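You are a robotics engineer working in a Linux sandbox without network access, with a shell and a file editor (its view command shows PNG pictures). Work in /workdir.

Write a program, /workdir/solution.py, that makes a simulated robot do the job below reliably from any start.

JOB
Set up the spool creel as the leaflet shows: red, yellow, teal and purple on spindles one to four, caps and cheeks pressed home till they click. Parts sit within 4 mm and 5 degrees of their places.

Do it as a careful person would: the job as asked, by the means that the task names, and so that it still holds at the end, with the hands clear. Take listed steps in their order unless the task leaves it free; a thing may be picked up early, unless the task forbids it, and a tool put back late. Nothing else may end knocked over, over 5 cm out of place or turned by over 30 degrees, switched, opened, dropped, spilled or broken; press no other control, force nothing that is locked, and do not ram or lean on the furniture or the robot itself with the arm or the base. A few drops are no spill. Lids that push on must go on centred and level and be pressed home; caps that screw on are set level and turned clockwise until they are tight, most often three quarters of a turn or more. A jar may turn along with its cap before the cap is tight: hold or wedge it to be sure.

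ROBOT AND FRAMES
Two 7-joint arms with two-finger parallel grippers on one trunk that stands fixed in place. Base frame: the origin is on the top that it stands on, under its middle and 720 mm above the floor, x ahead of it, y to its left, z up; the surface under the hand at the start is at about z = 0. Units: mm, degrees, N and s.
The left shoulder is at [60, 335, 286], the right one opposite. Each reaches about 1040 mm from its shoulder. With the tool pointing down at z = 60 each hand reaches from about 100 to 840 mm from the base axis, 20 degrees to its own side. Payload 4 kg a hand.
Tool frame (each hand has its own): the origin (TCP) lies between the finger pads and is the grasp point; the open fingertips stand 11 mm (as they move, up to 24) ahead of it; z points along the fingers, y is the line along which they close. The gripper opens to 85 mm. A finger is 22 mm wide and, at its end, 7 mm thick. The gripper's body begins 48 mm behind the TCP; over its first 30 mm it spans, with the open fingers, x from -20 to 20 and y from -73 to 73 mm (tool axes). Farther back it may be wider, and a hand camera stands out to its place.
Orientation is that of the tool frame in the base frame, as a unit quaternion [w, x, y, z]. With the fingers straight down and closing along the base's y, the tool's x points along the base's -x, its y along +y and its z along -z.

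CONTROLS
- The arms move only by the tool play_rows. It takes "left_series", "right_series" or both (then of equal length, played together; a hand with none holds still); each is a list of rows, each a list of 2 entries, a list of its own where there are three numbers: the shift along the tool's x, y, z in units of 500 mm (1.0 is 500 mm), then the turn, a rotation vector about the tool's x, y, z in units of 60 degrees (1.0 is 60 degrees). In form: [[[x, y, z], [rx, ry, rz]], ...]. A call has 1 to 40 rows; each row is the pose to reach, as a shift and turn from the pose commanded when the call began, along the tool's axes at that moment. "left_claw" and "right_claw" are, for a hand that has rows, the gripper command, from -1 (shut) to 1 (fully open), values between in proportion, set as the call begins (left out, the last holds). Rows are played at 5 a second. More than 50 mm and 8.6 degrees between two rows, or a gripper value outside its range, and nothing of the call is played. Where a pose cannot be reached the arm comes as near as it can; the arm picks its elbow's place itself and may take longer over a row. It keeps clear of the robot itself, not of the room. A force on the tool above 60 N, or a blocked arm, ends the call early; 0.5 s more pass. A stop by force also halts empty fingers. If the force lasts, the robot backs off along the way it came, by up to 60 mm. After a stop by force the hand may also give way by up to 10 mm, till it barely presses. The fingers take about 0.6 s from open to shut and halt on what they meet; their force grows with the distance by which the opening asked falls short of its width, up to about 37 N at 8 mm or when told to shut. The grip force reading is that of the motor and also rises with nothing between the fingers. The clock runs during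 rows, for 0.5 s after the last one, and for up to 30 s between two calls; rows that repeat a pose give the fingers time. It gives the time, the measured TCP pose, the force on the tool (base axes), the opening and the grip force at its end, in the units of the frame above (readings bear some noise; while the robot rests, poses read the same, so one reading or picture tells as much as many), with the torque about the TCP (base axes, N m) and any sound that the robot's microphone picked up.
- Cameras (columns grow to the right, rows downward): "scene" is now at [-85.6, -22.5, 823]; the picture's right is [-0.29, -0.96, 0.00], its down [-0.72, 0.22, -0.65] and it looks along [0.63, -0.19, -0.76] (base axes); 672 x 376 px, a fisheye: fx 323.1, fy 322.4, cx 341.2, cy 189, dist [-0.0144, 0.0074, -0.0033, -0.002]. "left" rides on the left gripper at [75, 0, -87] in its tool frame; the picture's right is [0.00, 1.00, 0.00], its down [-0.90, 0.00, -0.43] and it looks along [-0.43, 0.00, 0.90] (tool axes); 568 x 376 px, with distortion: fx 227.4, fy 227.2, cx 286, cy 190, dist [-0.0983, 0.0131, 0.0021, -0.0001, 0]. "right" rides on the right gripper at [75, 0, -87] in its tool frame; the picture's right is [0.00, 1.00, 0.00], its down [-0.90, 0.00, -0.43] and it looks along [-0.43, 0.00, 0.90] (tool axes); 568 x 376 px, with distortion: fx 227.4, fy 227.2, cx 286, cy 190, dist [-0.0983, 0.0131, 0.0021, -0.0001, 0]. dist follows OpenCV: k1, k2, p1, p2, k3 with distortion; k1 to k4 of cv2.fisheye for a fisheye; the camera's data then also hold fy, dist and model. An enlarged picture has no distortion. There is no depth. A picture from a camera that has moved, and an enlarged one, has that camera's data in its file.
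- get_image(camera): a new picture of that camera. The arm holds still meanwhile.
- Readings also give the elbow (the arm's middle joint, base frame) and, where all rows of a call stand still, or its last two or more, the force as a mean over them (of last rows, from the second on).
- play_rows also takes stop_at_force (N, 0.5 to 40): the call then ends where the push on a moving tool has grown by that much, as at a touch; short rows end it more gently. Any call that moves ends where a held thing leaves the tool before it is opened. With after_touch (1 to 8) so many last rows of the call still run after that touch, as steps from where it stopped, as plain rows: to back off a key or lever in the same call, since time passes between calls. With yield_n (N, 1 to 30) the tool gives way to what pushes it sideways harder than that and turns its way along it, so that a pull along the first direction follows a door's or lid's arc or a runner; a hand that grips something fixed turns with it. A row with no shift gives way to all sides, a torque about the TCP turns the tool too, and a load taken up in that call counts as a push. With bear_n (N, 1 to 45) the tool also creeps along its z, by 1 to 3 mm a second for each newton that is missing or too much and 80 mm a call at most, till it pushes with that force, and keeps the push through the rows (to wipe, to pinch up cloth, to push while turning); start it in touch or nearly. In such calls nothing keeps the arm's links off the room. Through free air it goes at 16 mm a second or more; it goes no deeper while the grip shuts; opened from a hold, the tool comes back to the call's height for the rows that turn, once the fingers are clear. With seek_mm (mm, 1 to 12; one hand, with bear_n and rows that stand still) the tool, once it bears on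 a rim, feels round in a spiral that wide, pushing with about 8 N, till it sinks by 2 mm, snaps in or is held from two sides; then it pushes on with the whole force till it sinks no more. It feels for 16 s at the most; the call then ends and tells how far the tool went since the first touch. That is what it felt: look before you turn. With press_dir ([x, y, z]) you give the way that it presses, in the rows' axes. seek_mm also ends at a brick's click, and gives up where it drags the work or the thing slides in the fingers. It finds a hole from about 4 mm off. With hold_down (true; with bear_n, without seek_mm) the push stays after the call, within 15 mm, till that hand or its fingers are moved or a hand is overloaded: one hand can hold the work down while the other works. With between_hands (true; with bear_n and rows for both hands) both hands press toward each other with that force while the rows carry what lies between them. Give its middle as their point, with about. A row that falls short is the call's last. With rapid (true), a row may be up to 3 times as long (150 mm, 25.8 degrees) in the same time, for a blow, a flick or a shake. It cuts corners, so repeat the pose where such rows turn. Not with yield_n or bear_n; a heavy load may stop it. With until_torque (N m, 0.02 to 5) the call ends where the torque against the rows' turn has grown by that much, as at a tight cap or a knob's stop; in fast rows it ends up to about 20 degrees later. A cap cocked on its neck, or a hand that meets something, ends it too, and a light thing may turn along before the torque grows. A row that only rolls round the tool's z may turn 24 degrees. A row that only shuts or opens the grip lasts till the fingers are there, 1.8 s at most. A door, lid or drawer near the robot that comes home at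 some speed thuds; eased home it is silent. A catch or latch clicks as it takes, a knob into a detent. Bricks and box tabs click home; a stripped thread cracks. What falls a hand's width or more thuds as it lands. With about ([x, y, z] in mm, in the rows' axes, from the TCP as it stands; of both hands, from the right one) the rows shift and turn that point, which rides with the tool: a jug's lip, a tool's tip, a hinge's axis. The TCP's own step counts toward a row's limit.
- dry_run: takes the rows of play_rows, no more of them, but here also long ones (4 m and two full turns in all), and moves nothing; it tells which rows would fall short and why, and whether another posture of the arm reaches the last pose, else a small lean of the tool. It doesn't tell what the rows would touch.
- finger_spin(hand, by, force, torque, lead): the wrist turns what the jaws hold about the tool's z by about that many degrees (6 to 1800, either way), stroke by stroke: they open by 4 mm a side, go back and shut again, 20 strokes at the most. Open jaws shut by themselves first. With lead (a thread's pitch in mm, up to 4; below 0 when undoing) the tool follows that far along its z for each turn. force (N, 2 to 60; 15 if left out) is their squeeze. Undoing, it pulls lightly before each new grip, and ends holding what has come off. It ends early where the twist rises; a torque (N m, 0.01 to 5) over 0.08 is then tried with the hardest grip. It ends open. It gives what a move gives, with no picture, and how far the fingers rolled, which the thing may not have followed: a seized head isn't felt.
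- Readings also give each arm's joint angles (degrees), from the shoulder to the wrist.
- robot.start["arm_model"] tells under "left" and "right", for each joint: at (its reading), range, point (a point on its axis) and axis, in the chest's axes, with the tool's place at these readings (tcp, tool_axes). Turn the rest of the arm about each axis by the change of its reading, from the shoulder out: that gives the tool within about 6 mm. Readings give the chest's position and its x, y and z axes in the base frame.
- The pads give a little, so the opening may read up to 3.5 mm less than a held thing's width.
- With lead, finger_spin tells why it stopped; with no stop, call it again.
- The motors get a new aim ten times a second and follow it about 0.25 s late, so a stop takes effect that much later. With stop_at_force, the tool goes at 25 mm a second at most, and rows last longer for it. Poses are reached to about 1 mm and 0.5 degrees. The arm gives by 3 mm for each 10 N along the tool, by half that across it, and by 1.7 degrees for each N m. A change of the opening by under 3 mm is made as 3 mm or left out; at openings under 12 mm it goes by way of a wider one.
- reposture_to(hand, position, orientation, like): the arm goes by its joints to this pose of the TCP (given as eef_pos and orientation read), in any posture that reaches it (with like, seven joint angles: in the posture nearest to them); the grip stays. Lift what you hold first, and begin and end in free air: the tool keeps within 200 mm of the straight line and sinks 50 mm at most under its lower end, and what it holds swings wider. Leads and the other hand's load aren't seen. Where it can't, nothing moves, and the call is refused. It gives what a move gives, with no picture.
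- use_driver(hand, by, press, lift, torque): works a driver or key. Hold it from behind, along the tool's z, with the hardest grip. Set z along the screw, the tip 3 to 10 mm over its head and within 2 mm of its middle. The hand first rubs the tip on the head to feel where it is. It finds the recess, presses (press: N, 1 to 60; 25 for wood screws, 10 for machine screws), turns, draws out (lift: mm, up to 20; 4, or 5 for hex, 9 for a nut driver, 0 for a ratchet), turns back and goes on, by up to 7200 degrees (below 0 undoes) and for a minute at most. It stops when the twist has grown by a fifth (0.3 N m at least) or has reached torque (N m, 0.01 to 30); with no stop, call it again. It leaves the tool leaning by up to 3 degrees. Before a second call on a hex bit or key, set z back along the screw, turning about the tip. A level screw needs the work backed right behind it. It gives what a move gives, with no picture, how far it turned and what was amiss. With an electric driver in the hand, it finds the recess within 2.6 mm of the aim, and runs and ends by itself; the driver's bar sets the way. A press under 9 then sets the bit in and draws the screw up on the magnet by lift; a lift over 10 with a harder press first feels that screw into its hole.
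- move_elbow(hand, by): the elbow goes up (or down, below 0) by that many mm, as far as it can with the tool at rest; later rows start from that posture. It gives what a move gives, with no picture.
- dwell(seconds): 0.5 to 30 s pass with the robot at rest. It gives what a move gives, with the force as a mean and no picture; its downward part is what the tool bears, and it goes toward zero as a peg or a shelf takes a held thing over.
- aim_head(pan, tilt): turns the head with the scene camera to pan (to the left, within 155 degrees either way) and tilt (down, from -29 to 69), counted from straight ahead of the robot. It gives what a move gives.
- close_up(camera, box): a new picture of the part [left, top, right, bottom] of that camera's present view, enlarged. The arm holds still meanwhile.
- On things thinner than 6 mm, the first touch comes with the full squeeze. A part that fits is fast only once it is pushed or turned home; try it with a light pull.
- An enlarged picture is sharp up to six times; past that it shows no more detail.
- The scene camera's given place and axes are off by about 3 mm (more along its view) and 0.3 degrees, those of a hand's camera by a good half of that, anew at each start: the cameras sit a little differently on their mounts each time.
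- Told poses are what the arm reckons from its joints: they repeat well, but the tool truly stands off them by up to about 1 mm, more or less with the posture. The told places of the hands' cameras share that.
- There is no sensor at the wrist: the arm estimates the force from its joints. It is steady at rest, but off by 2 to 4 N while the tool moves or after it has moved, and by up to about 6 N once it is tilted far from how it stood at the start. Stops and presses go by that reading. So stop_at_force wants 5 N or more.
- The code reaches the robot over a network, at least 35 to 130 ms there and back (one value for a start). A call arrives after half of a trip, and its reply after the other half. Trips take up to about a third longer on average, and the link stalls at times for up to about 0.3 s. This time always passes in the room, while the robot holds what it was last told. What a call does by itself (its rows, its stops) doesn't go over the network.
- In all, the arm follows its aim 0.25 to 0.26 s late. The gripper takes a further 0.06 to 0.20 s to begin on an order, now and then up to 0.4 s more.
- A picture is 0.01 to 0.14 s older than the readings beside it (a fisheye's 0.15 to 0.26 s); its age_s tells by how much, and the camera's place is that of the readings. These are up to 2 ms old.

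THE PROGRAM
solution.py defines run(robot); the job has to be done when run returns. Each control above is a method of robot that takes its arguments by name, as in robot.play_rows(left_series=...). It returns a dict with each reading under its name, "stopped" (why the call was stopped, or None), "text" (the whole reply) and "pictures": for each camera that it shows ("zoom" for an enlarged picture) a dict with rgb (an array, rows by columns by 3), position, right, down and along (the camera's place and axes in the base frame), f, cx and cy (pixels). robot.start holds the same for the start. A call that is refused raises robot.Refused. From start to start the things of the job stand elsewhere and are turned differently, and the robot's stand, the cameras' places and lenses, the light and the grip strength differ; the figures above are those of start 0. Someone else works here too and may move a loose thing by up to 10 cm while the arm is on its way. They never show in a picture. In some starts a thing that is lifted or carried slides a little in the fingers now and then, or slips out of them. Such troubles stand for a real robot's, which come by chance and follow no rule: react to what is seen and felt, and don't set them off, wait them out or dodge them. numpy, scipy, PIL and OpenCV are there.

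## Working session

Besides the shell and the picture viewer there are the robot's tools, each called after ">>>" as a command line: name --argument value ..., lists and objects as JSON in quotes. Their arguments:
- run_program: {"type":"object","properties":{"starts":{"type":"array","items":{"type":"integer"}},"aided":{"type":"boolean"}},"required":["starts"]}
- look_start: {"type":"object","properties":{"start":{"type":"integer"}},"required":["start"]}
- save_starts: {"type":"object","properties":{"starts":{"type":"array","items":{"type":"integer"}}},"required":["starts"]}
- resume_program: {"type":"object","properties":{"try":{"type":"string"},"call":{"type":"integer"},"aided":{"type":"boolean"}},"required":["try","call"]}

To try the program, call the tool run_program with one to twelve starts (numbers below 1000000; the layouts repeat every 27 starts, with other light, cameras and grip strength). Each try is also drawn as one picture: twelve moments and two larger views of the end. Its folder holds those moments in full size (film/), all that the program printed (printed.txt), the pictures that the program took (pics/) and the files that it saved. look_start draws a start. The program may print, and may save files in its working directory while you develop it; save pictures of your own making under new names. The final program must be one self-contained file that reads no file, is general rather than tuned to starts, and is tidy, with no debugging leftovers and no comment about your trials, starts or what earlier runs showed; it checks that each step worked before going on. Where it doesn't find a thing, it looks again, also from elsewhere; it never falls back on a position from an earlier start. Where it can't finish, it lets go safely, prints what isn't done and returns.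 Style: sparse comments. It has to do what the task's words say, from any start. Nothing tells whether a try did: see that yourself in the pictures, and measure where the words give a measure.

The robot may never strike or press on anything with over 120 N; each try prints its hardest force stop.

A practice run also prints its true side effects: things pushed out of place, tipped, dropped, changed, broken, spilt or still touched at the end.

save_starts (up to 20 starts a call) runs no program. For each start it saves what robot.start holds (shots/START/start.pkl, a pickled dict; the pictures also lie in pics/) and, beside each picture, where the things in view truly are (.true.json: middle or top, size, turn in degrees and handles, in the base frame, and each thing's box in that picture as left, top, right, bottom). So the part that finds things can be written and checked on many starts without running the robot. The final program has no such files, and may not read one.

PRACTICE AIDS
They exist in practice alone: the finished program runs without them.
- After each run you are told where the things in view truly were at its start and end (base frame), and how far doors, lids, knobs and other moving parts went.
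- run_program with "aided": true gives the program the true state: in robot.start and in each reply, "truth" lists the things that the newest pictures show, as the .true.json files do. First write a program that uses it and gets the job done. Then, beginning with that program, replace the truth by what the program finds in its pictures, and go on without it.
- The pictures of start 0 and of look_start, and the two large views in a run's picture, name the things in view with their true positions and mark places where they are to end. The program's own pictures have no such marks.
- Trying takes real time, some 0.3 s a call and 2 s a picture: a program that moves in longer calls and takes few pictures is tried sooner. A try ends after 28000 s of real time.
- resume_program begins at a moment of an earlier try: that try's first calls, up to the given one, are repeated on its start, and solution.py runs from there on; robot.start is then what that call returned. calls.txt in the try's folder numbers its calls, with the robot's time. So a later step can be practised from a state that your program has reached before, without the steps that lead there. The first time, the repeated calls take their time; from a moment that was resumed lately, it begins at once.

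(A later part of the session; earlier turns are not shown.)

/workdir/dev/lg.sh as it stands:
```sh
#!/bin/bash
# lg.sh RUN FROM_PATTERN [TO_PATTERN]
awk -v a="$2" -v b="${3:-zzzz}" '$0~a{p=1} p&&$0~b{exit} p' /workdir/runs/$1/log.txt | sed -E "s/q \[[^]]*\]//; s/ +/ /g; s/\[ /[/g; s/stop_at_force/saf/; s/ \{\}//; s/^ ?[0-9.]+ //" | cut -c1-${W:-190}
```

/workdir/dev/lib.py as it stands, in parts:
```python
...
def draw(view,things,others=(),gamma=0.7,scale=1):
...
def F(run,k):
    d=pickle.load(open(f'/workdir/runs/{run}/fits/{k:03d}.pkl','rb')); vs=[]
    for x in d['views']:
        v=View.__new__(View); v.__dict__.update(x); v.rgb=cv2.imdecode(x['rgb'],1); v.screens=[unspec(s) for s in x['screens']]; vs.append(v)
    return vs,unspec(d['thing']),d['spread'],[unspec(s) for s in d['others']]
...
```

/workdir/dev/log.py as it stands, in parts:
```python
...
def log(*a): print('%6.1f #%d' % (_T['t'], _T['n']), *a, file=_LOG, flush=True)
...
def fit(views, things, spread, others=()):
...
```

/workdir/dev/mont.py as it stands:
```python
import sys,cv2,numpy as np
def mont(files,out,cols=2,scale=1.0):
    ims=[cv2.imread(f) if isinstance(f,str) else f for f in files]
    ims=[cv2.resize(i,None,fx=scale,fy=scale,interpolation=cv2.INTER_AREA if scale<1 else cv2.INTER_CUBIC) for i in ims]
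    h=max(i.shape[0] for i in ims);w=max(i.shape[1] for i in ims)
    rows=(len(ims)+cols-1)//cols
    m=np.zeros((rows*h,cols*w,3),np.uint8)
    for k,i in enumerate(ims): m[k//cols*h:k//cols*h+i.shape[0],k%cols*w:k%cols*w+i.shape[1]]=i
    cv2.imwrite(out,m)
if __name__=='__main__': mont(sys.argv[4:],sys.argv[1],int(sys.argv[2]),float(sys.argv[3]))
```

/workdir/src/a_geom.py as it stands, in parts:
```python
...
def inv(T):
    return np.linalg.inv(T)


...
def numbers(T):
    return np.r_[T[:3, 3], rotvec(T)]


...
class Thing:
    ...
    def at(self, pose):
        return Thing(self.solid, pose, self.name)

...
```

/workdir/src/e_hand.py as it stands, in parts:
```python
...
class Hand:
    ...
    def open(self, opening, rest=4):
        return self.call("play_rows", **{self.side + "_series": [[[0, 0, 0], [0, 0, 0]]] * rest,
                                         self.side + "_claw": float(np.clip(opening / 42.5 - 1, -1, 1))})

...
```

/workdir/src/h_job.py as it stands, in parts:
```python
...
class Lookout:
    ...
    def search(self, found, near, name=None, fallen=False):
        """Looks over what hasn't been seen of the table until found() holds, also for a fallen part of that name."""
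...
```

View /tmp/m.png

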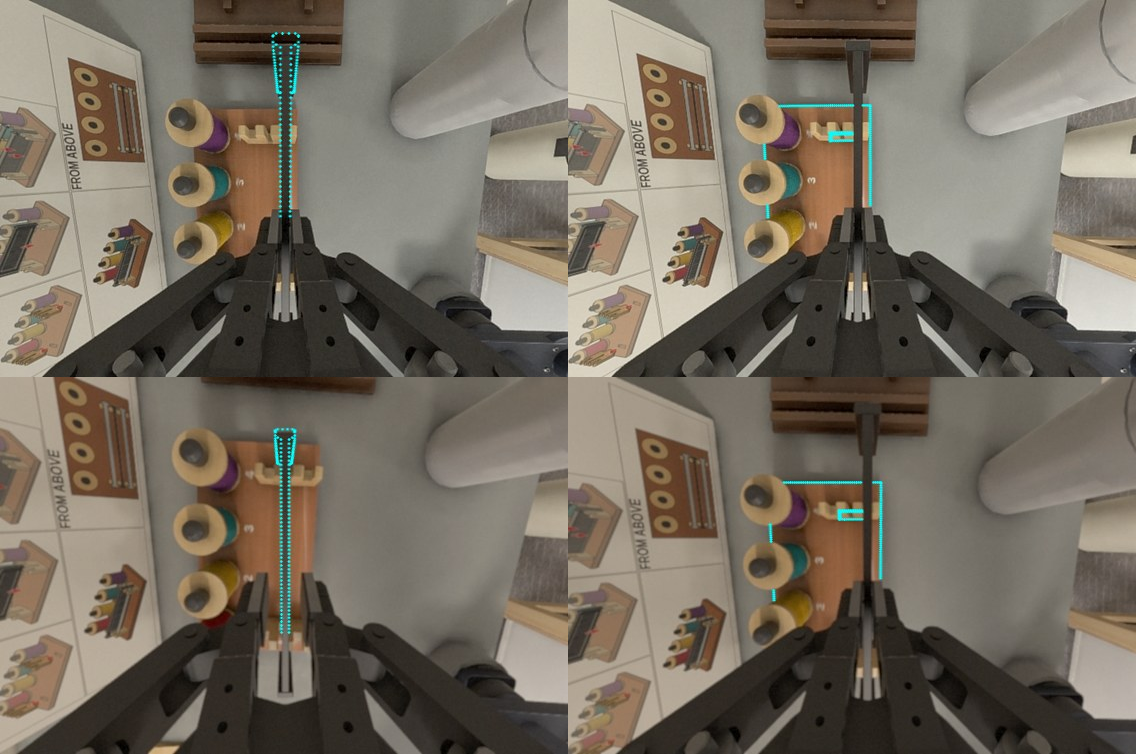

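```bash
cd /workdir; for r in 019_start0 019_start6 019_start7 019_start8 020_start5; do W=200 dev/lg.sh $r 'STEP reed' 'STEP bar' | grep -E "fit |insert" | cut -c1-170; echo; done
```

```text
#403 fit 104 fetch reed share 1.00 moved [-0.94 0.34 -0.08 0.17 0.02 -0.11] at [272.04 -596.9 15.92] -8.5 err [-0.96 1.01 -0.28]
#405 fit 105 fetch reed share 0.99 moved [0.18 -0.07 -0.09 0.19 0.03 0.04] at [272.22 -597. 15.83] -8.4 err [-0.78 0.8 -0.37]
#412 fit 106 check_load* reed share 0.96 moved [1.04 0.21 -0.42 -0.14 0.22 -0.28] at [256.98 -192.54 136.79] 90.8 err [-0.1 0.58 -0.41]
#413 fit 107 fitted base share 0.93 moved [0.6 -0.08 -0.27 0. 0. 0.15] at [318.1 -181.05 -0.27] -88.6 err [-0.9 0.95 -0.47]
#414 play r insert 6 [278. -178.1 159.7] F [0.3 0.1 0.1] gap 6.0 35.7 
#416 play r insert 4 {'saf': 8} [278.7 -177.8 105.7] F [-2.1 -0.7 1.7] gap 6.0 35.3 STOP
#416 insert 0.0s height 0.5
#419 fit 108 examine* reed share 0.97 moved [0.11 0.02 0.02 -0.39 -0.84 -0.08] at [278.13 -182.14 36.52] -88.7 err [-0.67 1.32 -0.68]
#421 fit 109 examine* reed share 0.94 moved [0.15 0.38 0.44 0.02 0.06 -0.04] at [278.49 -182.17 36.94] -88.6 err [-0.52 0.8 -0.26]

#427 fit 108 fetch reed share 1.00 moved [-0.15 0.1 -0.05 -0.5 0.02 -0.2 ] at [253.33 -374.03 15.95] -13.2 err [0.4 0.23 -0.25]
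#429 fit 109 fetch reed share 1.00 moved [-0.01 0.08 -0.12 0.07 0.01 -0.01] at [253.34 -373.95 15.83] -13.2 err [0.4 0.27 -0.37]
#436 fit 110 check_load* reed share 0.97 moved [-0.18 -0.23 -0.05 0.05 0.29 -0.1 ] at [291.98 35.6 133.37] 91.2 err [-0.06 0.71 -0.83]
#437 fit 111 fitted base share 0.97 moved [0.56 0.12 -0.11 0. -0. -0.14] at [352.25 47.02 -0.11] -88.9 err [0.24 0.02 -0.31]
#438 play r insert 6 [311. 51.4 160.1] F [-0.3 -0.5 -0.7] gap 6.0 35.5 
#440 play r insert 4 {'saf': 8} [312. 51.7 106.2] F [-0.2 0.7 -1.1] gap 6.0 35.4 STOP
#440 insert 0.0s height 0.6
#443 fit 112 examine* reed share 1.00 moved [-0.22 -0.01 0.5 0.27 -0.52 0. ] at [312.25 46.45 37. ] -88.9 err [0.09 0.73 -0.2 ]
#445 fit 113 examine* reed share 0.99 moved [-0.14 -0.33 0.41 -0.01 -0.21 0.02] at [311.92 46.37 36.91] -88.9 err [-0.08 0.48 -0.29]

#410 fit 118 fetch reed share 0.99 moved [0.54 -0.28 0.17 -0.15 0. -0.03] at [300.54 -478.15 16.17] 16.6 err [-0.48 -0.07 -0.03]
#412 fit 119 fetch reed share 0.98 moved [0.03 0.02 0.02 -0.01 0.01 -0.01] at [300.57 -478.11 16.19] 16.6 err [-0.45 -0.03 -0.01]
#419 fit 120 check_load* reed share 0.98 moved [0.58 0.24 -0.61 -0.08 0.38 -0.3 ] at [232.49 -96.37 135.49] 104.3 err [-0.68 0.88 -0.71]
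#420 fit 121 fitted base share 0.94 moved [-0.2 -0.37 -0.17 0.01 0.01 -0.14] at [287.86 -72.71 -0.17] -75.6 err [-0.14 -0.72 -0.37]
#421 play r insert 6 [247.5 -78.5 159.3] F [0.4 1.7 -0.1] gap 6.1 29.6 
#424 play r insert 4 {'saf': 8} [248.1 -78.1 106.2] F [-0.5 1.2 0.5] gap 6.1 29.9 STOP
#424 insert 0.0s height 0.5
#427 fit 122 examine* reed share 0.99 moved [0.18 -0.01 0.87 0.24 -0.8 -0.15] at [249.14 -82.82 37.37] -75.8 err [-1.09 0.57 0.17]
#429 fit 123 examine* reed share 0.99 moved [0.16 -0.01 0.44 0.23 0.13 -0.16] at [249.14 -82.79 36.94] -75.8 err [-0.96 0.11 -0.26]

#548 fit 142 fetch reed share 0.99 moved [-0.25 0. -0.02 -0.12 0.01 -0.01] at [270.79 -596.66 15.98] 2.0 err [-0.21 -0.59 -0.22]
#550 fit 143 fetch reed share 0.99 moved [0.26 0.05 -0.25 0.08 0. -0.04] at [271.06 -596.6 15.74] 2.0 err [0.06 -0.57 -0.46]
#557 fit 144 check_load* reed share 0.98 moved [-0.39 0.03 -0.9 0.12 0.24 0.35] at [267.93 -175.98 135.14] 81.8 err [-0.07 -0.8 -1.06]
#558 fit 145 fitted base share 0.90 moved [0.23 -0.38 -0.41 0.01 0.01 0.25] at [329.15 -175.81 -0.41] -98.4 err [-0.86 -0.82 -0.61]
#559 play r insert 6 [290.4 -163.7 159.7] F [-0.4 -0.2 0.7] gap 5.9 30.5 
#561 play r insert 4 {'saf': 8} [291.1 -164.3 105.5] F [-1.6 1.7 2.7] gap 5.9 31.2 STOP
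#561 insert 0.0s height -0.1
#564 fit 146 examine* reed share 1.00 moved [0.66 0.07 0.05 -0.3 -0.39 0.06] at [289.54 -170.64 36.55] -98.3 err [-0.27 -0.46 -0.65]
#566 fit 147 examine* reed share 0.95 moved [0.4 0.2 0.79 -0.09 -0.11 0.13] at [289.72 -170.41 37.29] -98.2 err [-0.23 -0.35 0.09]

#517 fit 11 fetch* reed share 0.98 moved [-0.63 3.35 0.06 0.27 0.02 -0.24] at [262.92 -577.4 16.06] 4.1 err [-0.06 -0.54 -0.14]
#519 fit 12 fetch* reed share 0.91 moved [0.14 0.21 -0.23 -0.56 -0.02 0.17] at [263.05 -577.18 15.83] 4.3 err [0.04 -0.03 -0.37]
#526 fit 13 check_load* reed share 0.99 moved [0.66 -0.03 -0.3 -0.41 0.33 -0.24] at [137.75 -130.36 135.94] 83.9 err [-0.48 0.84 -1.27]
#527 fit 14 fitted base share 0.92 moved [1.46 0.14 -0.1 0.02 0. -0.13] at [202.14 -133.58 -0.1 ] -95.9 err [-0.88 -0.59 -0.3 ]
#532 play r insert 19 {'saf': 8} [162.8 -125.9 106.5] F [0.2 0.3 1.4] gap 6.0 34.2 STOP
#532 insert 0.0s height 0.1
#535 fit 15 examine* reed share 0.98 moved [0.59 0.08 1.14 0.05 -0.37 -0.15] at [162.37 -130.1 37.64] -96.0 err [0.36 1.1 0.44]
#537 fit 16 examine* reed share 0.98 moved [0.54 0.09 0.12 0.14 -0.14 -0.11] at [162.38 -130.05 36.62] -96.0 err [0.32 1.03 -0.58]
```

```bash
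cd /workdir; for r in 022_start9 022_start13 022_start18; do W=200 dev/lg.sh $r 'STEP cheek' 'STEP reed' | grep -E "check_load|fitted|aim| insert|pick|!!" | cut -c1-170; echo; done
```

```text
#358 fit 95 fitted rack share 0.97 moved [-1.74 -2.35 -0.75 -0.01 -0.02 -0.25] at [253.81 -493.94 -0.75] -12.3 err 
#358 pick 0.2s (np.float64(16.3), 'right', [33.0, 16.0, 60.0, 124.0, -7.0, 72.0, -159.0], 'spin', 0, 'tilt', 25, 'w', 12)
#373 fit 102 check_load* cheek share 0.77 moved [0.56 0.7 -0.72 -0.14 -0.23 0.31] at [320.17 -54.69 154.18] 8.3 err 
#373 fit 103 check_load* cheek share 0.80 moved [1.67 1.04 0.02 0.21 -1.41 0.4 ] at [321.22 -54.2 154.92] 8.4 err 
#373 fit 104 check_load* cheek share 0.84 moved [0.08 -0. 0.4 -0.02 -0.05 0.04] at [321.3 -54.19 155.32] 8.4 err 
#374 fit 105 fitted base share 0.90 moved [-1.86 0.65 -0.73 0.01 0.02 -0.15] at [341.95 -171.98 -0.73] -82.2 err 
#375 fit 106 aim base share 0.95 moved [0.74 0.12 -0.01 0. 0. -0. ] at [342.17 -172.7 -0.74] -82.2 err 
#379 play r insert 8 {'saf': 8} [292.1 -79.5 77.8] F [0.3 -1.8 0.6] gap 12.0 29.0 STOP
#379 insert 0.0s height -0.1
#394 pick 0.1s (np.float64(4.4), 'right', [-16.0, 12.0, -0.0, 115.0, 1.0, 65.0, 4.0], 'spin', 180, 'tilt', 12, 'w', 12)
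#408 fit 111 check_load* cheek share 0.87 moved [0.36 0.03 -0.14 0.32 0.03 0.78] at [278.32 -301.59 151.06] -171.5 err 
#409 fit 112 fitted base share 0.94 moved [0.35 0.08 -0.28 -0.01 -0.03 -0.24] at [342.08 -172.32 -0.28] -82.4 err 
#410 fit 113 aim base share 1.00 moved [0.01 -0.1 -0.09 0. 0. 0. ] at [341.98 -172.35 -0.37] -82.4 err 
#415 play r insert 9 {'saf': 8} [317.3 -276.9 92.5] F [-0.2 0.5 -0.8] gap 12.0 28.5 STOP
#415 !! insert Awkward the cheek doesn't find its way in
#421 pick 0.1s (np.float64(4.9), 'right', [78.0, 25.0, 15.0, 97.0, -19.0, 66.0, -56.0], 'spin', 0, 'tilt', 12, 'w', 12)
#432 fit 116 check_load* cheek share 0.85 moved [-0.6 -0.34 0.76 0.35 0.04 0.85] at [287.33 -298.42 151. ] -171.4 err 
#433 fit 117 fitted base share 0.94 moved [0.12 0.02 -0.27 -0.01 -0.02 -0.02] at [342.12 -172.44 -0.27] -82.4 err 
#434 fit 118 aim base share 1.00 moved [0.2 -0.13 -0.05 0. 0. 0. ] at [342.01 -172.66 -0.32] -82.4 err 
#439 play r insert 8 {'saf': 8} [316.9 -278.4 77.3] F [-0.6 -0.8 -0.9] gap 12.0 28.8 STOP
#439 insert 0.0s height 0.4

#369 fit 105 fitted rack share 0.86 moved [-4.91 -2.92 -0.56 -0. -0.05 -3.51] at [297.03 -408.89 -0.56] 24.5 err 
#369 pick 0.1s (np.float64(7.9), 'left', [73.0, 61.0, 0.0, 26.0, -12.0, 91.0, 82.0], 'spin', 0, 'tilt', 12, 'w', 12)
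#383 fit 108 check_load* cheek share 0.89 moved [-1.45 -0.47 0.33 0.62 0.43 -0. ] at [149.3 -130.31 154.67] 98.9 err 
#384 fit 109 fitted base share 0.95 moved [-0.3 0.54 -0.38 -0. 0.03 0.03] at [273. -116.89 -0.38] 9.1 err 
#385 fit 110 aim base share 1.00 moved [0.09 -0.24 0.1 -0. 0. 0. ] at [273.13 -117.11 -0.28] 9.1 err 
#389 play l insert 8 {'saf': 8} [179.1 -169.6 78.8] F [0.6 -0.5 1.7] gap 12.2 26.7 STOP
#389 insert 0.0s height 0.8
#401 pick 0.2s (np.float64(5.0), 'left', [69.0, 60.0, 0.0, 27.0, -0.0, 93.0, 86.0], 'spin', 0, 'tilt', 0, 'w', 12)
#412 fit 119 check_load* cheek share 0.80 moved [-1.91 -0.49 -4.21 0.41 0.24 -0.06] at [350.12 -107.12 146.9 ] 99.0 err 
#413 fit 120 fitted base share 0.96 moved [0.04 -0.25 -0.58 -0.01 -0.03 -0.03] at [273.08 -117.13 -0.58] 9.1 err 
#414 fit 121 aim base share 0.77 moved [0.17 -0.16 -0. -0. -0. 0. ] at [273.27 -117.26 -0.58] 9.1 err 
#419 play l insert 8 {'saf': 8} [377.7 -138.9 90.8] F [-0.8 0. 2.2] gap 12.2 27.0 STOP
#419 !! insert Awkward the cheek doesn't find its way in
#425 pick 0.1s (np.float64(2.9), 'right', [63.0, 26.0, -0.0, 94.0, -12.0, 66.0, 122.0], 'spin', 180, 'tilt', 12, 'w', 12)
#440 fit 124 check_load* cheek share 0.89 moved [-0.29 0.12 0.32 0.18 0.07 0.09] at [411.43 -173.84 149. ] -80.8 err 
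#441 fit 125 fitted base share 0.98 moved [-0.04 -0.16 -0.92 0.02 -0.06 -0.1 ] at [273.06 -117.3 -0.92] 9.0 err 
#442 fit 126 aim base share 1.00 moved [-0.04 0.24 0.03 0. -0. 0. ] at [272.99 -117.06 -0.88] 9.0 err 
#446 play r insert 9 {'saf': 8} [377.8 -143.1 78.9] F [-2.5 -1.7 0.8] gap 12.2 26.6 STOP
#446 insert 0.0s height 2.0

#408 fit 123 fitted rack share 0.98 moved [0.31 -1.35 -0.57 -0.01 -0.01 -0.02] at [240.21 -117.37 -0.57] -4.0 err 
#408 pick 0.1s (np.float64(3.8), 'right', [94.0, 12.0, 30.0, 115.0, -8.0, 55.0, -64.0], 'spin', 180, 'tilt', 0, 'w', 12)
#423 fit 126 check_load* cheek share 0.90 moved [0.64 -0.27 -0.19 0.36 0.06 0.38] at [192.46 259.62 151.11] 177.7 err 
#424 fit 127 fitted base share 0.94 moved [0.39 -0.53 0.58 -0.01 -0.04 -0.03] at [269.82 176.72 0.58] -92.8 err 
#425 fit 128 aim base share 0.86 moved [-0.15 0.25 -0.08 0. -0. -0. ] at [270.08 176.85 0.51] -92.8 err 
#428 play r insert 9 {'saf': 8} [235.2 278.2 92.1] F [-0.8 -0.3 3.1] gap 12.0 28.3 STOP
#428 !! insert Awkward the cheek doesn't find its way in
#437 pick 0.1s (np.float64(3.8), 'right', [33.0, 25.0, 30.0, 98.0, -14.0, 61.0, 1.0], 'spin', 0, 'tilt', 0, 'w', 12)
#450 fit 131 check_load* cheek share 0.91 moved [0.09 0.91 1.27 0.54 0.1 -0.08] at [274.07 299.45 152.53] -2.8 err 
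#451 fit 132 fitted base share 0.95 moved [0.27 -0.17 0.02 0. -0.05 -0.08] at [269.64 176.45 0.02] -92.9 err 
#452 fit 133 aim base share 1.00 moved [0.02 -0.45 -0.01 0. 0. 0. ] at [269.18 176.45 0.01] -92.9 err 
#457 play r insert 9 {'saf': 8} [234.8 277.9 78.5] F [-0.5 -1.6 6.5] gap 12.0 28.2 
#457 insert 0.0s height 0.7
#468 pick 0.1s (np.float64(2.2), 'right', [45.0, 22.0, -0.0, 101.0, -10.0, 66.0, 136.0], 'spin', 0, 'tilt', 12, 'w', 12)
#479 fit 138 check_load* cheek share 0.88 moved [0.4 0.52 0.9 -0.49 -0.22 -0.26] at [265.18 99.74 152.14] -3.0 err 
#480 fit 139 fitted base share 0.99 moved [-0.08 0.37 -0.4 -0.01 -0.01 0.04] at [270.01 176.52 -0.4 ] -92.8 err 
#481 fit 140 aim base share 0.96 moved [0.17 -0.23 0.02 -0. -0. -0. ] at [269.77 176.36 -0.38] -92.8 err 
#484 play r insert 8 {'saf': 8} [227. 77.4 78.7] F [-0.2 -2.4 8.3] gap 12.0 28.7 
#484 insert 0.0s height 1.4
```

```bash
cd /workdir; cat > dev/crop.py <<'E'
from lib import *
# crop.py OUT RUN:K[:x0,y0,x1,y1] ...   prior (left) and fit (right)
rows=[]
for a in sys.argv[2:]:
    run,k,*box=a.split(':'); vs,th,sp,ot=F(run,int(k)); pose,share=fit(vs,th,sp,ot); v=vs[-1]
    if box: x0,y0,x1,y1=map(int,box[0].split(','))
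    else: x0,y0,x1,y1=0,0,*v.size
    s=min(380/(x1-x0),330/(y1-y0))
    ims=[draw(v,t,ot,0.6,s)[int(y0*s):int(y1*s),int(x0*s):int(x1*s)] for t in ([],[th],[th.at(pose)])]
    row=np.zeros((330,1140,3),'u1'); r=np.hstack(ims); row[:r.shape[0],:r.shape[1]]=r[:330,:1140]; rows.append(row[:r.shape[0]])
    print(a,numbers(inv(th.pose)@pose),round(share,2),'spread',np.array(sp), 'prior share',fit(vs,th,np.multiply(sp,.02),ot)[1])
cv2.imwrite(sys.argv[1],np.vstack(rows))
E
dev/py dev/crop.py /tmp/m.png 022_start10:131:235,15,335,100 022_start10:135:235,15,335,100 022_start19:135:235,15,335,100
```

```text
022_start10:131:235,15,335,100 [-1.06  0.01  1.14  0.11  0.1  -0.25] 0.9 spread [2.69 0.4  1.8  0.51 0.5  0.51] prior share 0.8292682926829268
022_start10:135:235,15,335,100 [-2.86  0.29  0.76 -0.21  0.16 -0.21] 0.9 spread [2.69 0.4  1.79 0.51 0.5  0.51] prior share 0.4959349593495935
022_start19:135:235,15,335,100 [-2.58 -0.19 -0.5   0.13 -0.12 -0.06] 0.92 spread [2.69 0.41 1.81 0.52 0.5  0.52] prior share 0.7704918032786885
```

View /tmp/m.png

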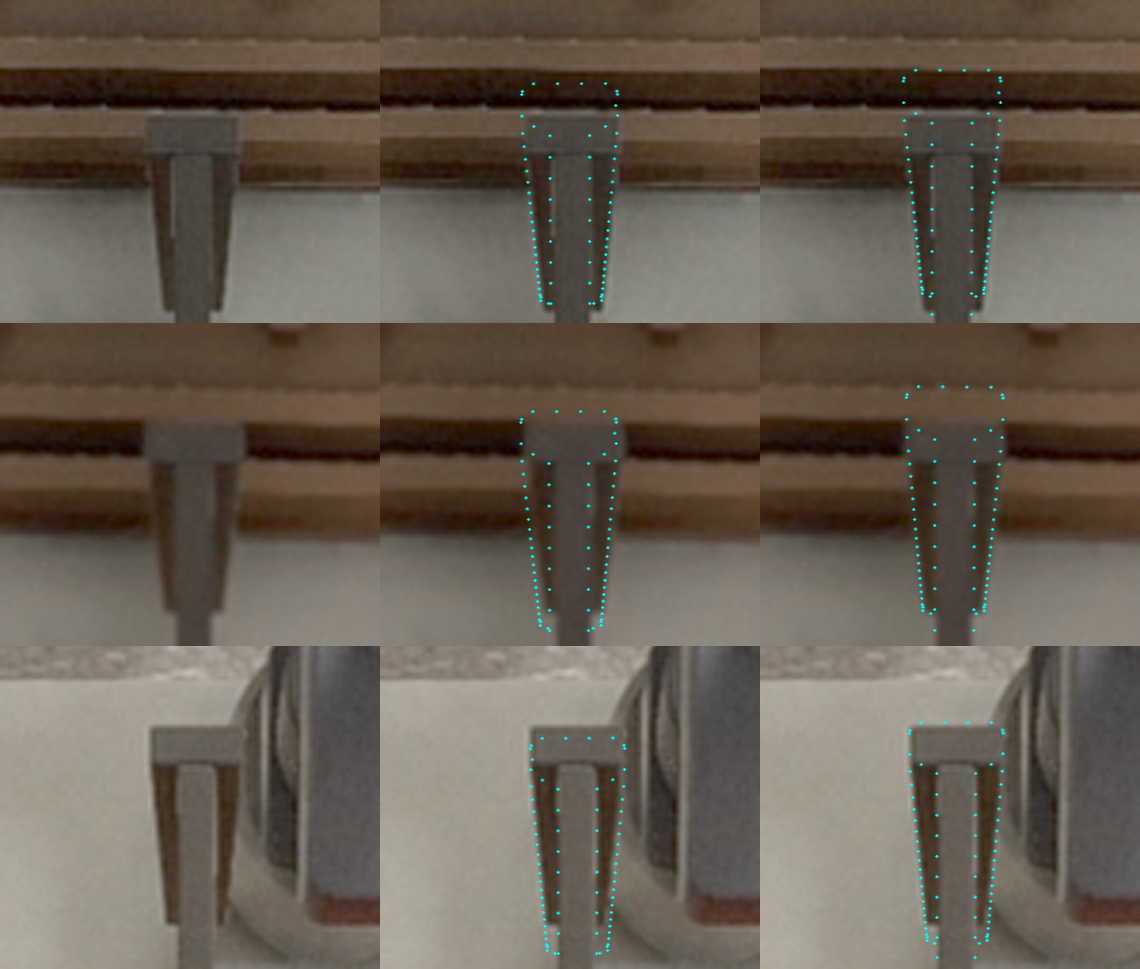

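```bash
cd /workdir; cat > dev/loads.py <<'E'
import sys,re,glob
for d in sys.argv[1:]:
    out=[];last=None
    for l in open(f'/workdir/runs/{d}/log.txt'):
        m=re.search(r'#(\d+) +fit (\d+) check_load\* (.*) share (\S+) moved \[(.*?)\]',l)
        if m:
            v=[float(x) for x in m[5].split()]
            if max(map(abs,v[:3]))>1.6 or max(map(abs,v[3:]))>2 or float(m[4])<0.75: out.append(f"   #{m[1]} {m[2]} {m[3]} {m[4]} {' '.join('%.1f'%x for x in v)}")
        if 'slipped' in l: out.append('   '+l.strip())
    print(d); print('\n'.join(out))
E
python3 dev/loads.py $(cd runs; ls -d 021* 022*)
```

```text
021_start10
   244.9 #115 !! aim Lost the washer slipped out of the fingers
021_start11
   #325 89 cap 0.80 1.3 -0.5 -1.8 0.5 0.8 -0.0
   #325 90 cap 0.76 2.0 -0.6 -3.1 0.0 2.6 -0.0
   #359 99 cheek 0.86 1.8 0.5 0.0 0.1 -0.0 -0.1
021_start12
   #113 37 washer 1.00 -1.8 -0.1 -0.3 -0.1 -0.2 -0.0
   #262 75 cap 0.78 1.7 0.5 -3.1 -0.7 1.2 0.0
021_start13
   500.8 #258 !! aim Lost the cap slipped out of the fingers
021_start14
   #229 67 cap 0.99 1.9 -0.2 -0.9 0.5 0.9 -0.0
   #263 74 cap 0.84 1.2 -0.9 -1.8 0.5 -0.7 -0.0
   #392 103 cheek 0.88 0.3 0.3 -1.8 -0.4 0.7 0.1
021_start15
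   #68 25 washer 1.00 2.0 -0.1 -0.2 -0.1 0.6 0.0
   #184 55 teal spool 0.96 2.3 -1.1 -0.9 0.1 0.1 0.0
   #204 61 purple spool 0.96 2.1 -0.3 -0.2 -0.1 0.0 -0.0
   #225 67 cap 0.81 1.3 -1.1 -0.8 0.2 2.6 -0.0
   #256 74 cap 0.83 0.8 -0.6 -0.7 0.3 2.4 -0.0
021_start16

021_start9

022_start10
   375.6 #187 !! aim Lost the teal spool slipped out of the fingers
   #322 102 cap 0.85 1.9 -0.9 0.5 0.6 0.8 -0.0
   #382 117 cheek 0.87 1.1 -0.1 -2.7 0.1 -0.8 -0.4
   #476 135 reed 0.90 -2.8 0.2 0.9 -0.2 0.2 -0.2
022_start13
   #46 20 washer 0.99 -1.8 1.0 0.0 -0.0 -0.0 0.0
   #68 26 washer 1.00 1.7 -1.1 -0.7 0.3 -0.3 0.0
   #279 84 cap 0.94 2.4 -0.9 -1.6 0.5 0.6 -0.0
   #347 100 cap 0.92 -0.7 1.6 -1.6 -0.3 0.8 0.0
   #412 119 cheek 0.80 -1.9 -0.5 -4.2 0.4 0.2 -0.1
022_start15
   #210 61 purple spool 0.97 1.7 -0.4 -0.6 -0.0 -0.0 0.0
   #230 67 cap 0.81 1.2 -0.8 -0.4 0.2 2.4 -0.0
   #331 88 cap 0.88 1.5 -0.5 -2.0 -0.1 0.1 0.0
   #394 103 cheek 0.89 -0.1 0.3 -2.7 -0.4 0.2 0.2
022_start16
   #280 73 cap 0.89 0.9 -1.2 -1.1 0.2 2.2 0.0
   #312 80 cap 0.89 0.3 -0.9 -1.4 0.5 2.0 -0.0
   #418 105 cheek 0.87 -1.8 0.3 1.4 -0.7 -0.1 0.0
022_start17
   #253 67 cap 0.92 0.8 -0.2 -1.6 0.4 2.5 -0.0
022_start18
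   #85 25 washer 1.00 -2.5 0.1 -0.3 0.1 -0.0 0.0
   #229 64 teal spool 0.92 2.8 -0.7 -0.1 0.0 0.2 0.0
   #323 102 cap 0.89 1.8 -0.9 -1.8 0.5 0.3 0.0
   #354 109 cap 0.78 0.4 0.0 -1.0 -0.2 2.1 0.0
   #354 110 cap 0.76 0.6 -0.0 -1.4 -0.4 2.6 0.0
022_start19
   #271 99 cap 0.89 2.3 -0.9 -2.0 0.3 1.6 0.0
   #430 135 reed 0.92 -2.4 -0.2 -0.3 0.1 -0.0 -0.1
   937.4 #455 !! fetch Lost the reed slipped out of the fingers
022_start9
   #43 19 washer 0.95 1.5 -1.7 -0.2 0.1 -1.2 -0.0
   #70 25 washer 0.95 -5.0 -1.2 0.6 0.1 -0.2 -0.0
   #237 68 cap 0.80 0.1 -0.1 -2.6 -0.8 2.5 -0.0
   #337 90 cap 0.86 -0.3 1.1 -1.5 -0.3 2.2 -0.0
   #373 103 cheek 0.80 1.7 1.0 0.0 0.2 -1.4 0.4
```

```bash
cd /workdir; cat > dev/t4.py <<'E'
from lib import *
import re
ims=[]
for d in sorted(glob.glob('/workdir/runs/02[12]_*')):
    run=os.path.basename(d)
    for l in open(d+'/log.txt'):
        m=re.search(r'fit (\d+) check_load\* reed',l)
        if m:
            vs,th,sp,ot=F(run,int(m[1]))
            if sp[0]>5: continue
            p0,s0=fit(vs,th,sp,ot)
            p,s=fit(vs,th,(3,.4,3,.4,3,.4),ot); print(run,m[1],numbers(inv(th.pose)@p0),round(s0,2),'|',numbers(inv(th.pose)@p),round(s,2))
            if run in('022_start10','022_start19','022_start15'): ims.append(draw(vs[0],[th.at(p)],ot,.6,2)[:,450:690])
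cv2.imwrite('/tmp/m.png',np.hstack(ims))
E
dev/py dev/t4.py
```

```text
021_start11 113 [ 0.82 -0.28 -0.76  0.01  0.26 -0.01] 0.98 | [ 0.77 -0.27 -1.04  0.02  0.93 -0.  ] 0.98
021_start12 113 [ 1.4   0.95 -0.05  0.15  0.37  0.09] 0.98 | [1.71 0.88 0.05 0.12 1.27 0.06] 0.96
021_start14 110 [-0.18 -0.71 -0.03  0.16  0.34  0.15] 0.96 | [ 0.23 -0.72 -0.01  0.13  1.31  0.15] 0.98
022_start10 131 [-1.06  0.01  1.14  0.11  0.1  -0.25] 0.9 | [-0.41  0.02  1.83  0.04  0.53 -0.24] 0.91
022_start10 135 [-2.86  0.29  0.76 -0.21  0.16 -0.21] 0.9 | [-1.83  0.42  1.8  -0.22  1.09 -0.15] 0.91
022_start13 131 [-0.3  -0.7  -1.09  0.21  0.15 -0.28] 0.96 | [-0.63 -0.68 -1.88  0.2   0.54 -0.26] 0.96
022_start15 110 [ 0.6   0.83 -0.75  0.11  0.18 -0.49] 0.96 | [ 0.58  0.85 -0.96  0.11  0.53 -0.46] 0.95
022_start16 119 [-0.02 -0.58 -0.52  0.21  0.23 -0.2 ] 0.97 | [ 0.02 -0.55 -0.14  0.19  0.52 -0.17] 0.96
022_start17 112 [ 0.66 -0.5  -0.48 -0.02  0.27 -0.09] 0.98 | [ 0.59 -0.53 -0.99 -0.02  1.14 -0.1 ] 0.98
022_start18 145 [-1.19  0.26 -0.09  0.04  0.07 -0.03] 0.94 | [-1.23  0.25 -0.7   0.05  0.37 -0.04] 0.98
022_start19 135 [-2.58 -0.19 -0.5   0.13 -0.12 -0.06] 0.92 | [-2.94 -0.23 -0.58  0.08 -1.37 -0.02] 0.9
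022_start9 123 [ 0.29 -0.33 -0.46  0.1   0.23 -0.01] 0.91 | [ 0.65 -0.29 -0.9   0.13  0.96  0.01] 0.94
```

View /tmp/m.png

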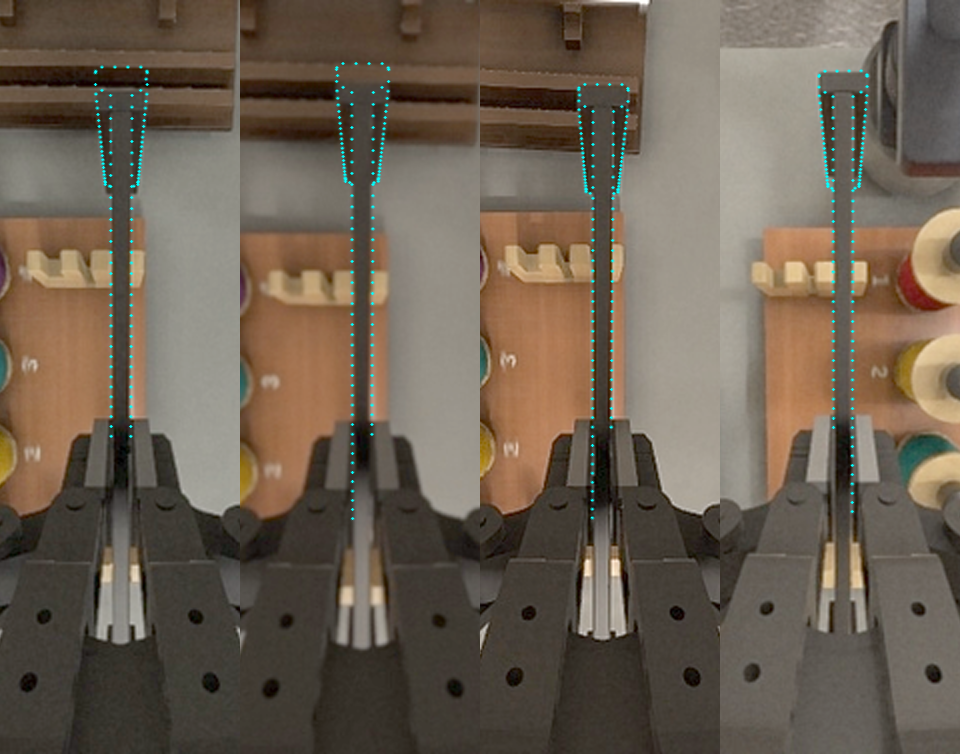

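```bash
cd /workdir; cat > dev/heights.py <<'E'
import sys,re
for d in sys.argv[1:]:
    out=[];name=''
    for l in open(f'/workdir/runs/{d}/log.txt'):
        m=re.search(r'STEP (.*)',l)
        if m: name=m[1].split()[-1][:2]
        m=re.search(r'insert \S+ height (\S+)',l)
        if m: out.append(name+m[1])
        if '!!' in l: out.append('SLIP' if 'slipped' in l else '!')
    print(d,' '.join(out))
E
python3 dev/heights.py $(cd runs; ls -d 021* 022*); grep -E "fetch 2 \{'left_claw': -1|fetch 2 \{'right_claw': -1" runs/022_start1[09]/log.txt | sed -E 's/.*gap//' | tr '\n' ';'
```

```text
021_start10 wa5.6 wa5.8 wa25.0 SLIP
021_start11 wa9.2 wa6.6 wa5.6 wa5.6 sp-1.1 sp-1.4 sp-1.1 sp-1.0 ca0.2 ca0.2 ca-0.2 ca-1.0 ch0.7 ch1.3 re-0.6 ba2.6 ba3.3 ! ! ! !
021_start12 wa5.5 wa25.0 wa6.5 wa5.6 sp-0.8 sp-0.8 sp-0.5 sp-0.6 ca-0.6 ca-0.2 ca-0.4 ca0.1 ch-0.2 ch-0.5 re0.6 ba3.3 ba3.0 ! !
021_start13 wa6.2 wa24.7 wa8.3 wa6.3 sp-1.1 sp-1.8 sp-1.2 sp-1.0 ca0.9 SLIP
021_start14 wa5.3 wa24.7 wa24.6 wa5.4 sp-0.4 sp-1.2 sp-0.5 sp-0.9 ca0.3 ca-0.1 ca-0.2 ca0.4 ch0.2 ch-0.7 re0.9 ba3.1 ba3.0 ! !
021_start15 wa5.8 wa6.7 wa6.5 wa5.5 sp-1.1 sp-0.7 sp-1.4 sp-0.9 ca0.2 ca-0.5 !
021_start16 wa5.9 wa5.8 wa6.1 wa6.2 sp-0.5 sp-0.5 sp-0.4
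021_start9 wa6.8 wa6.1 wa25.3 wa5.9 sp-1.1 sp-1.2 sp-0.4 sp-0.8 !
022_start10 wa5.5 wa6.1 wa25.1 wa6.2 sp-1.9 sp-3.4 SLIP ! ! ! ! ! ! ! ! ! ! sp-0.3 sp-0.6 ca-0.7 ca0.1 ! ca-0.5 ca0.4 ch-0.3 ch0.5 ! ! !
022_start13 wa5.5 wa24.7 wa6.0 wa6.4 sp-1.5 sp-1.3 sp-1.0 ! sp-1.2 ca0.2 ca0.4 ca-0.8 ca-0.3 ch0.8 ! ch2.0 re-0.6 ba2.7 ba2.7
022_start15 wa6.4 wa6.6 wa7.0 wa6.0 sp-0.5 sp-1.5 sp-1.1 sp-1.1 ca-0.3 ca-0.1 ca0.4 ca-0.6 ch0.5 ch-1.9 re-0.3 ba3.2 ba3.1
022_start16 wa6.1 wa6.9 wa6.2 wa5.6 sp-1.0 sp-0.0 sp-0.8 sp-0.5 ca-0.4 ca0.4 ca1.3 ca0.1 ch1.3 ch0.3 re0.3 ba3.6 ba3.3
022_start17 wa5.4 wa6.1 wa6.7 wa6.0 sp-1.3 sp-1.0 sp-0.7 sp-0.7 ca-1.1 ca-0.6 ca-0.5 ca-0.5 ch-0.2 ch1.1 re-0.3 ba2.8 ba3.5
022_start18 wa5.5 wa6.0 wa6.0 wa6.3 ! sp-1.1 sp-1.2 sp-0.6 sp-0.8 ! ca0.5 ca0.2 ca-0.6 ca-0.0 ! ch0.7 ch1.4 re0.7 ba2.9 ba3.0
022_start19 wa7.0 wa6.2 wa6.5 wa5.6 sp-1.1 sp-0.7 sp-1.8 sp-1.5 ! ca0.7 ca0.3 ca0.1 ca-0.7 ch0.5 ch0.7 ! SLIP
022_start9 wa6.6 wa6.8 wa24.9 wa5.6 sp-0.6 sp-1.1 sp-0.1 sp-1.1 ca-0.4 ca0.6 ca-1.4 ca-0.2 ch-0.1 ! ch0.4 re0.3 ba4.5 ba4.2
 37.5 29.3  ; 35.3 28.1  ; 37.5 28.6  ; 37.5 28.8  ; 50.7 28.8  ; 48.7 27.6  ; 50.1 28.6  ; 50.1 28.7  ; 50.7 28.4  ; 20.7 28.7  ; 20.7 28.4  ; 20.7 28.5  ; 20.7 28.5  ; 12.0 29.2  ; 12.0 29.0  ; 5.9 28.1  ; 5.9 27.9  ; 36.3 23.3  ; 37.0 22.9  ; 38.0 22.7  ; 38.0 22.4  ; 49.2 22.9  ; 50.8 23.4  ; 48.5 22.8  ; 50.5 22.9  ; 20.8 22.5  ; 20.8 22.6  ; 20.8 22.4  ; 20.8 22.4  ; 11.9 22.9  ; 11.9 22.7  ; 5.9 22.2  ; 5.9 22.1  ;
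```

```bash
cd /workdir; sed -i 's/fit(vs,th,(3,.4,3,.4,3,.4),ot)/fit(vs,th,(1.5,.4,7,.4,.5,.4),ot)/' dev/t4.py; dev/py dev/t4.py;  sed -i 's/fit(vs,th,(1.5,.4,7,.4,.5,.4),ot)/fit(vs,th,(1,.4,5,.4,.3,.4),ot)/' dev/t4.py; dev/py dev/t4.py | cut -d'|' -f2
```

```text
021_start11 113 [ 0.82 -0.28 -0.76  0.01  0.26 -0.01] 0.98 | [ 0.21 -0.24 -1.82  0.    0.25  0.01] 0.98
021_start12 113 [ 1.4   0.95 -0.05  0.15  0.37  0.09] 0.98 | [ 1.07  0.87 -0.43  0.13  0.27  0.06] 0.98
021_start14 110 [-0.18 -0.71 -0.03  0.16  0.34  0.15] 0.96 | [ 0.01 -0.7  -0.09  0.16  0.26  0.16] 0.97
022_start10 131 [-1.06  0.01  1.14  0.11  0.1  -0.25] 0.9 | [ 0.15  0.   -5.16  0.05  0.33 -0.26] 0.98
022_start10 135 [-2.86  0.29  0.76 -0.21  0.16 -0.21] 0.9 | [-1.56  0.13  2.8  -0.17  0.23 -0.32] 0.91
022_start13 131 [-0.3  -0.7  -1.09  0.21  0.15 -0.28] 0.96 | [-0.76 -0.68 -1.96  0.2   0.18 -0.26] 0.96
022_start15 110 [ 0.6   0.83 -0.75  0.11  0.18 -0.49] 0.96 | [ 0.2   0.91 -1.43  0.1   0.16 -0.43] 0.97
022_start16 119 [-0.02 -0.58 -0.52  0.21  0.23 -0.2 ] 0.97 | [-0.39 -0.49 -1.17  0.21  0.24 -0.14] 0.98
022_start17 112 [ 0.66 -0.5  -0.48 -0.02  0.27 -0.09] 0.98 | [ 0.12 -0.55 -1.32 -0.02  0.36 -0.11] 0.98
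022_start18 145 [-1.19  0.26 -0.09  0.04  0.07 -0.03] 0.94 | [-0.89  0.26  0.49  0.04  0.09 -0.03] 0.94
022_start19 135 [-2.58 -0.19 -0.5   0.13 -0.12 -0.06] 0.92 | [-1.8  -0.24  0.54  0.03 -0.12 -0.07] 0.89
022_start9 123 [ 0.29 -0.33 -0.46  0.1   0.23 -0.01] 0.91 | [-0.29 -0.27 -2.16  0.12  0.23  0.05] 0.93
 [ 0.11 -0.21 -1.91  0.01  0.13  0.02] 0.98
 [ 0.56  0.66 -1.24  0.11  0.08 -0.06] 0.98
 [-0.06 -0.72  0.39  0.16  0.11  0.15] 0.96
 [ 0.12  0.03 -5.12  0.04  0.15 -0.24] 0.99
 [-0.11  0.34 -1.89 -0.24  0.07 -0.1 ] 0.89
 [-0.42 -0.68 -1.39  0.21  0.06 -0.26] 0.96
 [ 0.21  0.96 -1.4   0.12  0.09 -0.41] 0.98
 [-0.14 -0.57 -0.54  0.2   0.09 -0.19] 0.97
 [ 0.02 -0.55 -1.39 -0.02  0.16 -0.11] 0.98
 [-0.7   0.2   0.89  0.05  0.05 -0.06] 0.94
 [-0.83 -0.24  1.87  0.12 -0.03 -0.14] 0.9
 [-0.16 -0.33 -1.85  0.12  0.11  0.01] 0.92
```

View /tmp/m.png

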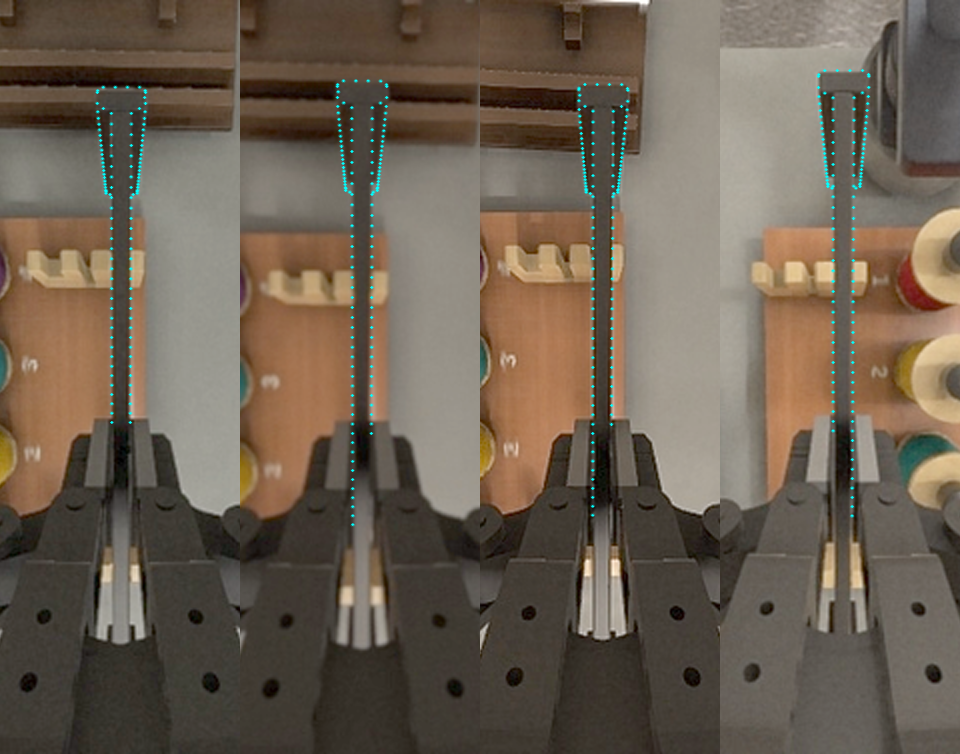

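```bash
cd /workdir; W=220 dev/lg.sh 022_start10 '#185' '#206' | grep -v "^#200 \(RECOVER\|AIM\)" | uniq | cut -c1-200; grep -E "#(19[89]|20[0-4]) +repo" runs/022_start10/log.txt | cut -c1-130; grep -c seek_mm runs/02[12]*/log.txt | tr '\n' ' '; dev/py dev/crop.py /tmp/m.png 022_start10:137:184,0,384,200
```

```text
#185 play r fetch 8 [262. 365.1 197.6] F [-1.1 1.5 -3. ] gap 50.1 28.9 
#185 AIM right 
#186 repo r travel 0 [261. 365. 297.6] F [-1.8 2.4 -3.2] gap 50.1 29.4 
#187 repo r swing 0 [451. 139.8 308.1] F [2.8 -0.5 0.6] gap 0.0 21.3 {'heard': 'thud'} STOP stopped (right hand): the held thing left the tool; the commanded pose is now the measured one
#187 !! aim Lost the teal spool slipped out of the fingers
#187 RECOVER 
#187 HUNT teal spool
#188 repo r travel 0 [458.3 86.2 296.7] F [0.7 1.3 -1.4] gap 0.0 21.2 
#189 FIND_FALLEN right teal spool 
#189 fit 55 ranked teal spool share 0.95 moved [3.9 -3.56 -2.17 -2.8 -2.24 -0. ] at [527.22 46.46 -2.17] 0.1 err 
#190 repo r travel 0 [502.1 92.7 153.5] F [1. 2.5 0.8] gap 0.0 22.4 
#191 fit 56 ranked teal spool share 0.80 moved [0.38 -0.5 0.12 -0.49 -0.55 0. ] at [527.6 45.97 -2.01] 0.1 err 
#191 fit 57 ranked teal spool share 0.84 moved [0.49 -0.41 0.05 -0. -0. 0. ] at [524.52 49.75 -0.06] 0.0 err 
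#191 fit 58 find_fallen teal spool share 0.87 moved [0.05 -0.05 -0.01 0. -0. 0. ] at [524.57 49.7 -0.06] 0.0 err 
#191 TAKE teal spool 
#191 pick 0.5s (np.float64(28.7), 'right', [56.0, 66.0, 15.0, 29.0, 16.0, 105.0, 59.0], 'spin', -75, 'tilt', 35, 'w', 49)
#191 FETCH teal spool right 
#192 repo r travel 0 [523.6 56.3 182.2] F [1.8 1.1 1.3] gap 0.0 22.0 
#193 play r fetch 1 {'right_claw': 0.46} [523.5 56.5 182.3] F [1.9 1. 0.9] gap 61.9 0.0 
#194 fit 59 fetch* teal spool share 0.85 moved [-0.17 -0.28 -0.15 0. -0. 0. ] at [524.35 49.47 -0.21] 0.0 err 
#195 play r approach 7 {'saf': 10} [523.2 54.3 102.8] F [-0.1 1. 2.9] gap 61.9 0.1 
#196 fit 60 fetch* teal spool share 0.91 moved [-0.04 -0.14 -0.13 0. -0. 0. ] at [524.31 49.34 -0.34] 0.0 err 
#197 play r approach 6 {'saf': 10} [523.3 54.4 47.2] F [-1. 1.2 1.5] gap 61.9 0.0 
#198 play r fetch 2 {'right_claw': -1.0} [523.1 54.6 47.6] F [0.4 1. 2.1] gap 50.1 28.7 
#199 play r fetch 2 {'saf': 20} [522.5 54.7 61.7] F [-1.2 1.7 1. ] gap 50.1 28.9 
#200 play r fetch 8 [522.4 54. 184.9] F [0.9 1.3 1.4] gap 50.1 28.7 
#200 REFUSED reposture_to it found no way there; nothing moved
#200 !! aim Hiccup reposture_to was refused: it found no way there; nothing moved
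#200 REFUSED reposture_to it found no way there; nothing moved
#200 !! aim Hiccup reposture_to was refused: it found no way there; nothing moved
#200 REFUSED reposture_to it found no way there; nothing moved
#200 !! aim Hiccup reposture_to was refused: it found no way there; nothing moved
#200 REFUSED reposture_to it found no way there; nothing moved
#200 !! aim Hiccup reposture_to was refused: it found no way there; nothing moved
#200 REFUSED reposture_to it found no way there; nothing moved
#200 !! aim Hiccup reposture_to was refused: it found no way there; nothing moved
#200 REFUSED reposture_to it found no way there; nothing moved
#200 !! aim Hiccup reposture_to was refused: it found no way there; nothing moved
#200 REFUSED reposture_to it found no way there; nothing moved
#200 !! aim Hiccup reposture_to was refused: it found no way there; nothing moved
#200 REFUSED reposture_to it found no way there; nothing moved
#200 !! aim Hiccup reposture_to was refused: it found no way there; nothing moved
#200 REFUSED reposture_to it found no way there; nothing moved
#200 !! aim Hiccup reposture_to was refused: it found no way there; nothing moved
#201 repo r swing 0 [526.4 106.2 452.4] F [0.7 2.4 -2.7] gap 50.1 28.7 
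#202 repo r swing 0 [384.2 69.3 784.8] F [-0.8 1.7 -3.7] gap 50.1 28.5 
#202 REFUSED reposture_to it found no way there; nothing moved
#202 !! aim Hiccup reposture_to was refused: it found no way there; nothing moved
#202 RECOVER 
#202 AIM right 
#203 repo r swing 0 [468.6 -38. 360.5] F [0.3 2.5 -2.6] gap 50.1 28.6 
#204 repo r swing 0 [369.5 -169.2 179.3] F [-0.5 0.5 -3.1] gap 50.1 28.9 
#205 fit 61 check_load* teal spool share 0.96 moved [-0.56 0.42 -0.46 0.13 0.16 -0. ] at [368.91 -164.22 130.91] 92.0 err 
 401.9 #201    repo r swing 0 {} [526.4 106.2 452.4] q [45 36  1 32  2 93 31] F [ 0.7  2.4 -2.7] gap 50.1 28.7  
 404.1 #202    repo r swing 0 {} [384.2  69.3 784.8] q [ 38   7  -5  34 -14  81   5] F [-0.8  1.7 -3.7] gap 50.1 28.5  
 407.2 #203    repo r swing 0 {} [468.6 -38.  360.5] q [ 42  20  32  81 -37  81 -12] F [ 0.3  2.5 -2.6] gap 50.1 28.6  
 410.0 #204    repo r swing 0 {} [ 369.5 -169.2  179.3] q [ 48  32  72 127 -62  80 -28] F [-0.5  0.5 -3.1] gap 50.1 28.9  
runs/021_start10/log.txt:0 runs/021_start11/log.txt:0 runs/021_start12/log.txt:0 runs/021_start13/log.txt:0 runs/021_start14/log.txt:0 runs/021_start15/log.txt:0 runs/021_start16/log.txt:0 runs/021_start9/log.txt:0 runs/022_start10/log.txt:5 runs/022_start13/log.txt:0 runs/022_start15/log.txt:0 runs/022_start16/log.txt:0 runs/022_start17/log.txt:0 runs/022_start18/log.txt:0 runs/022_start19/log.txt:2 runs/022_start9/log.txt:0 022_start10:137:184,0,384,200 [-0.19  4.99 -0.05  0.   -0.   -0.2 ] 0.62 spread [3.  3.  0.8 0.  0.  2. ] prior share 0.8434782608695652
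```

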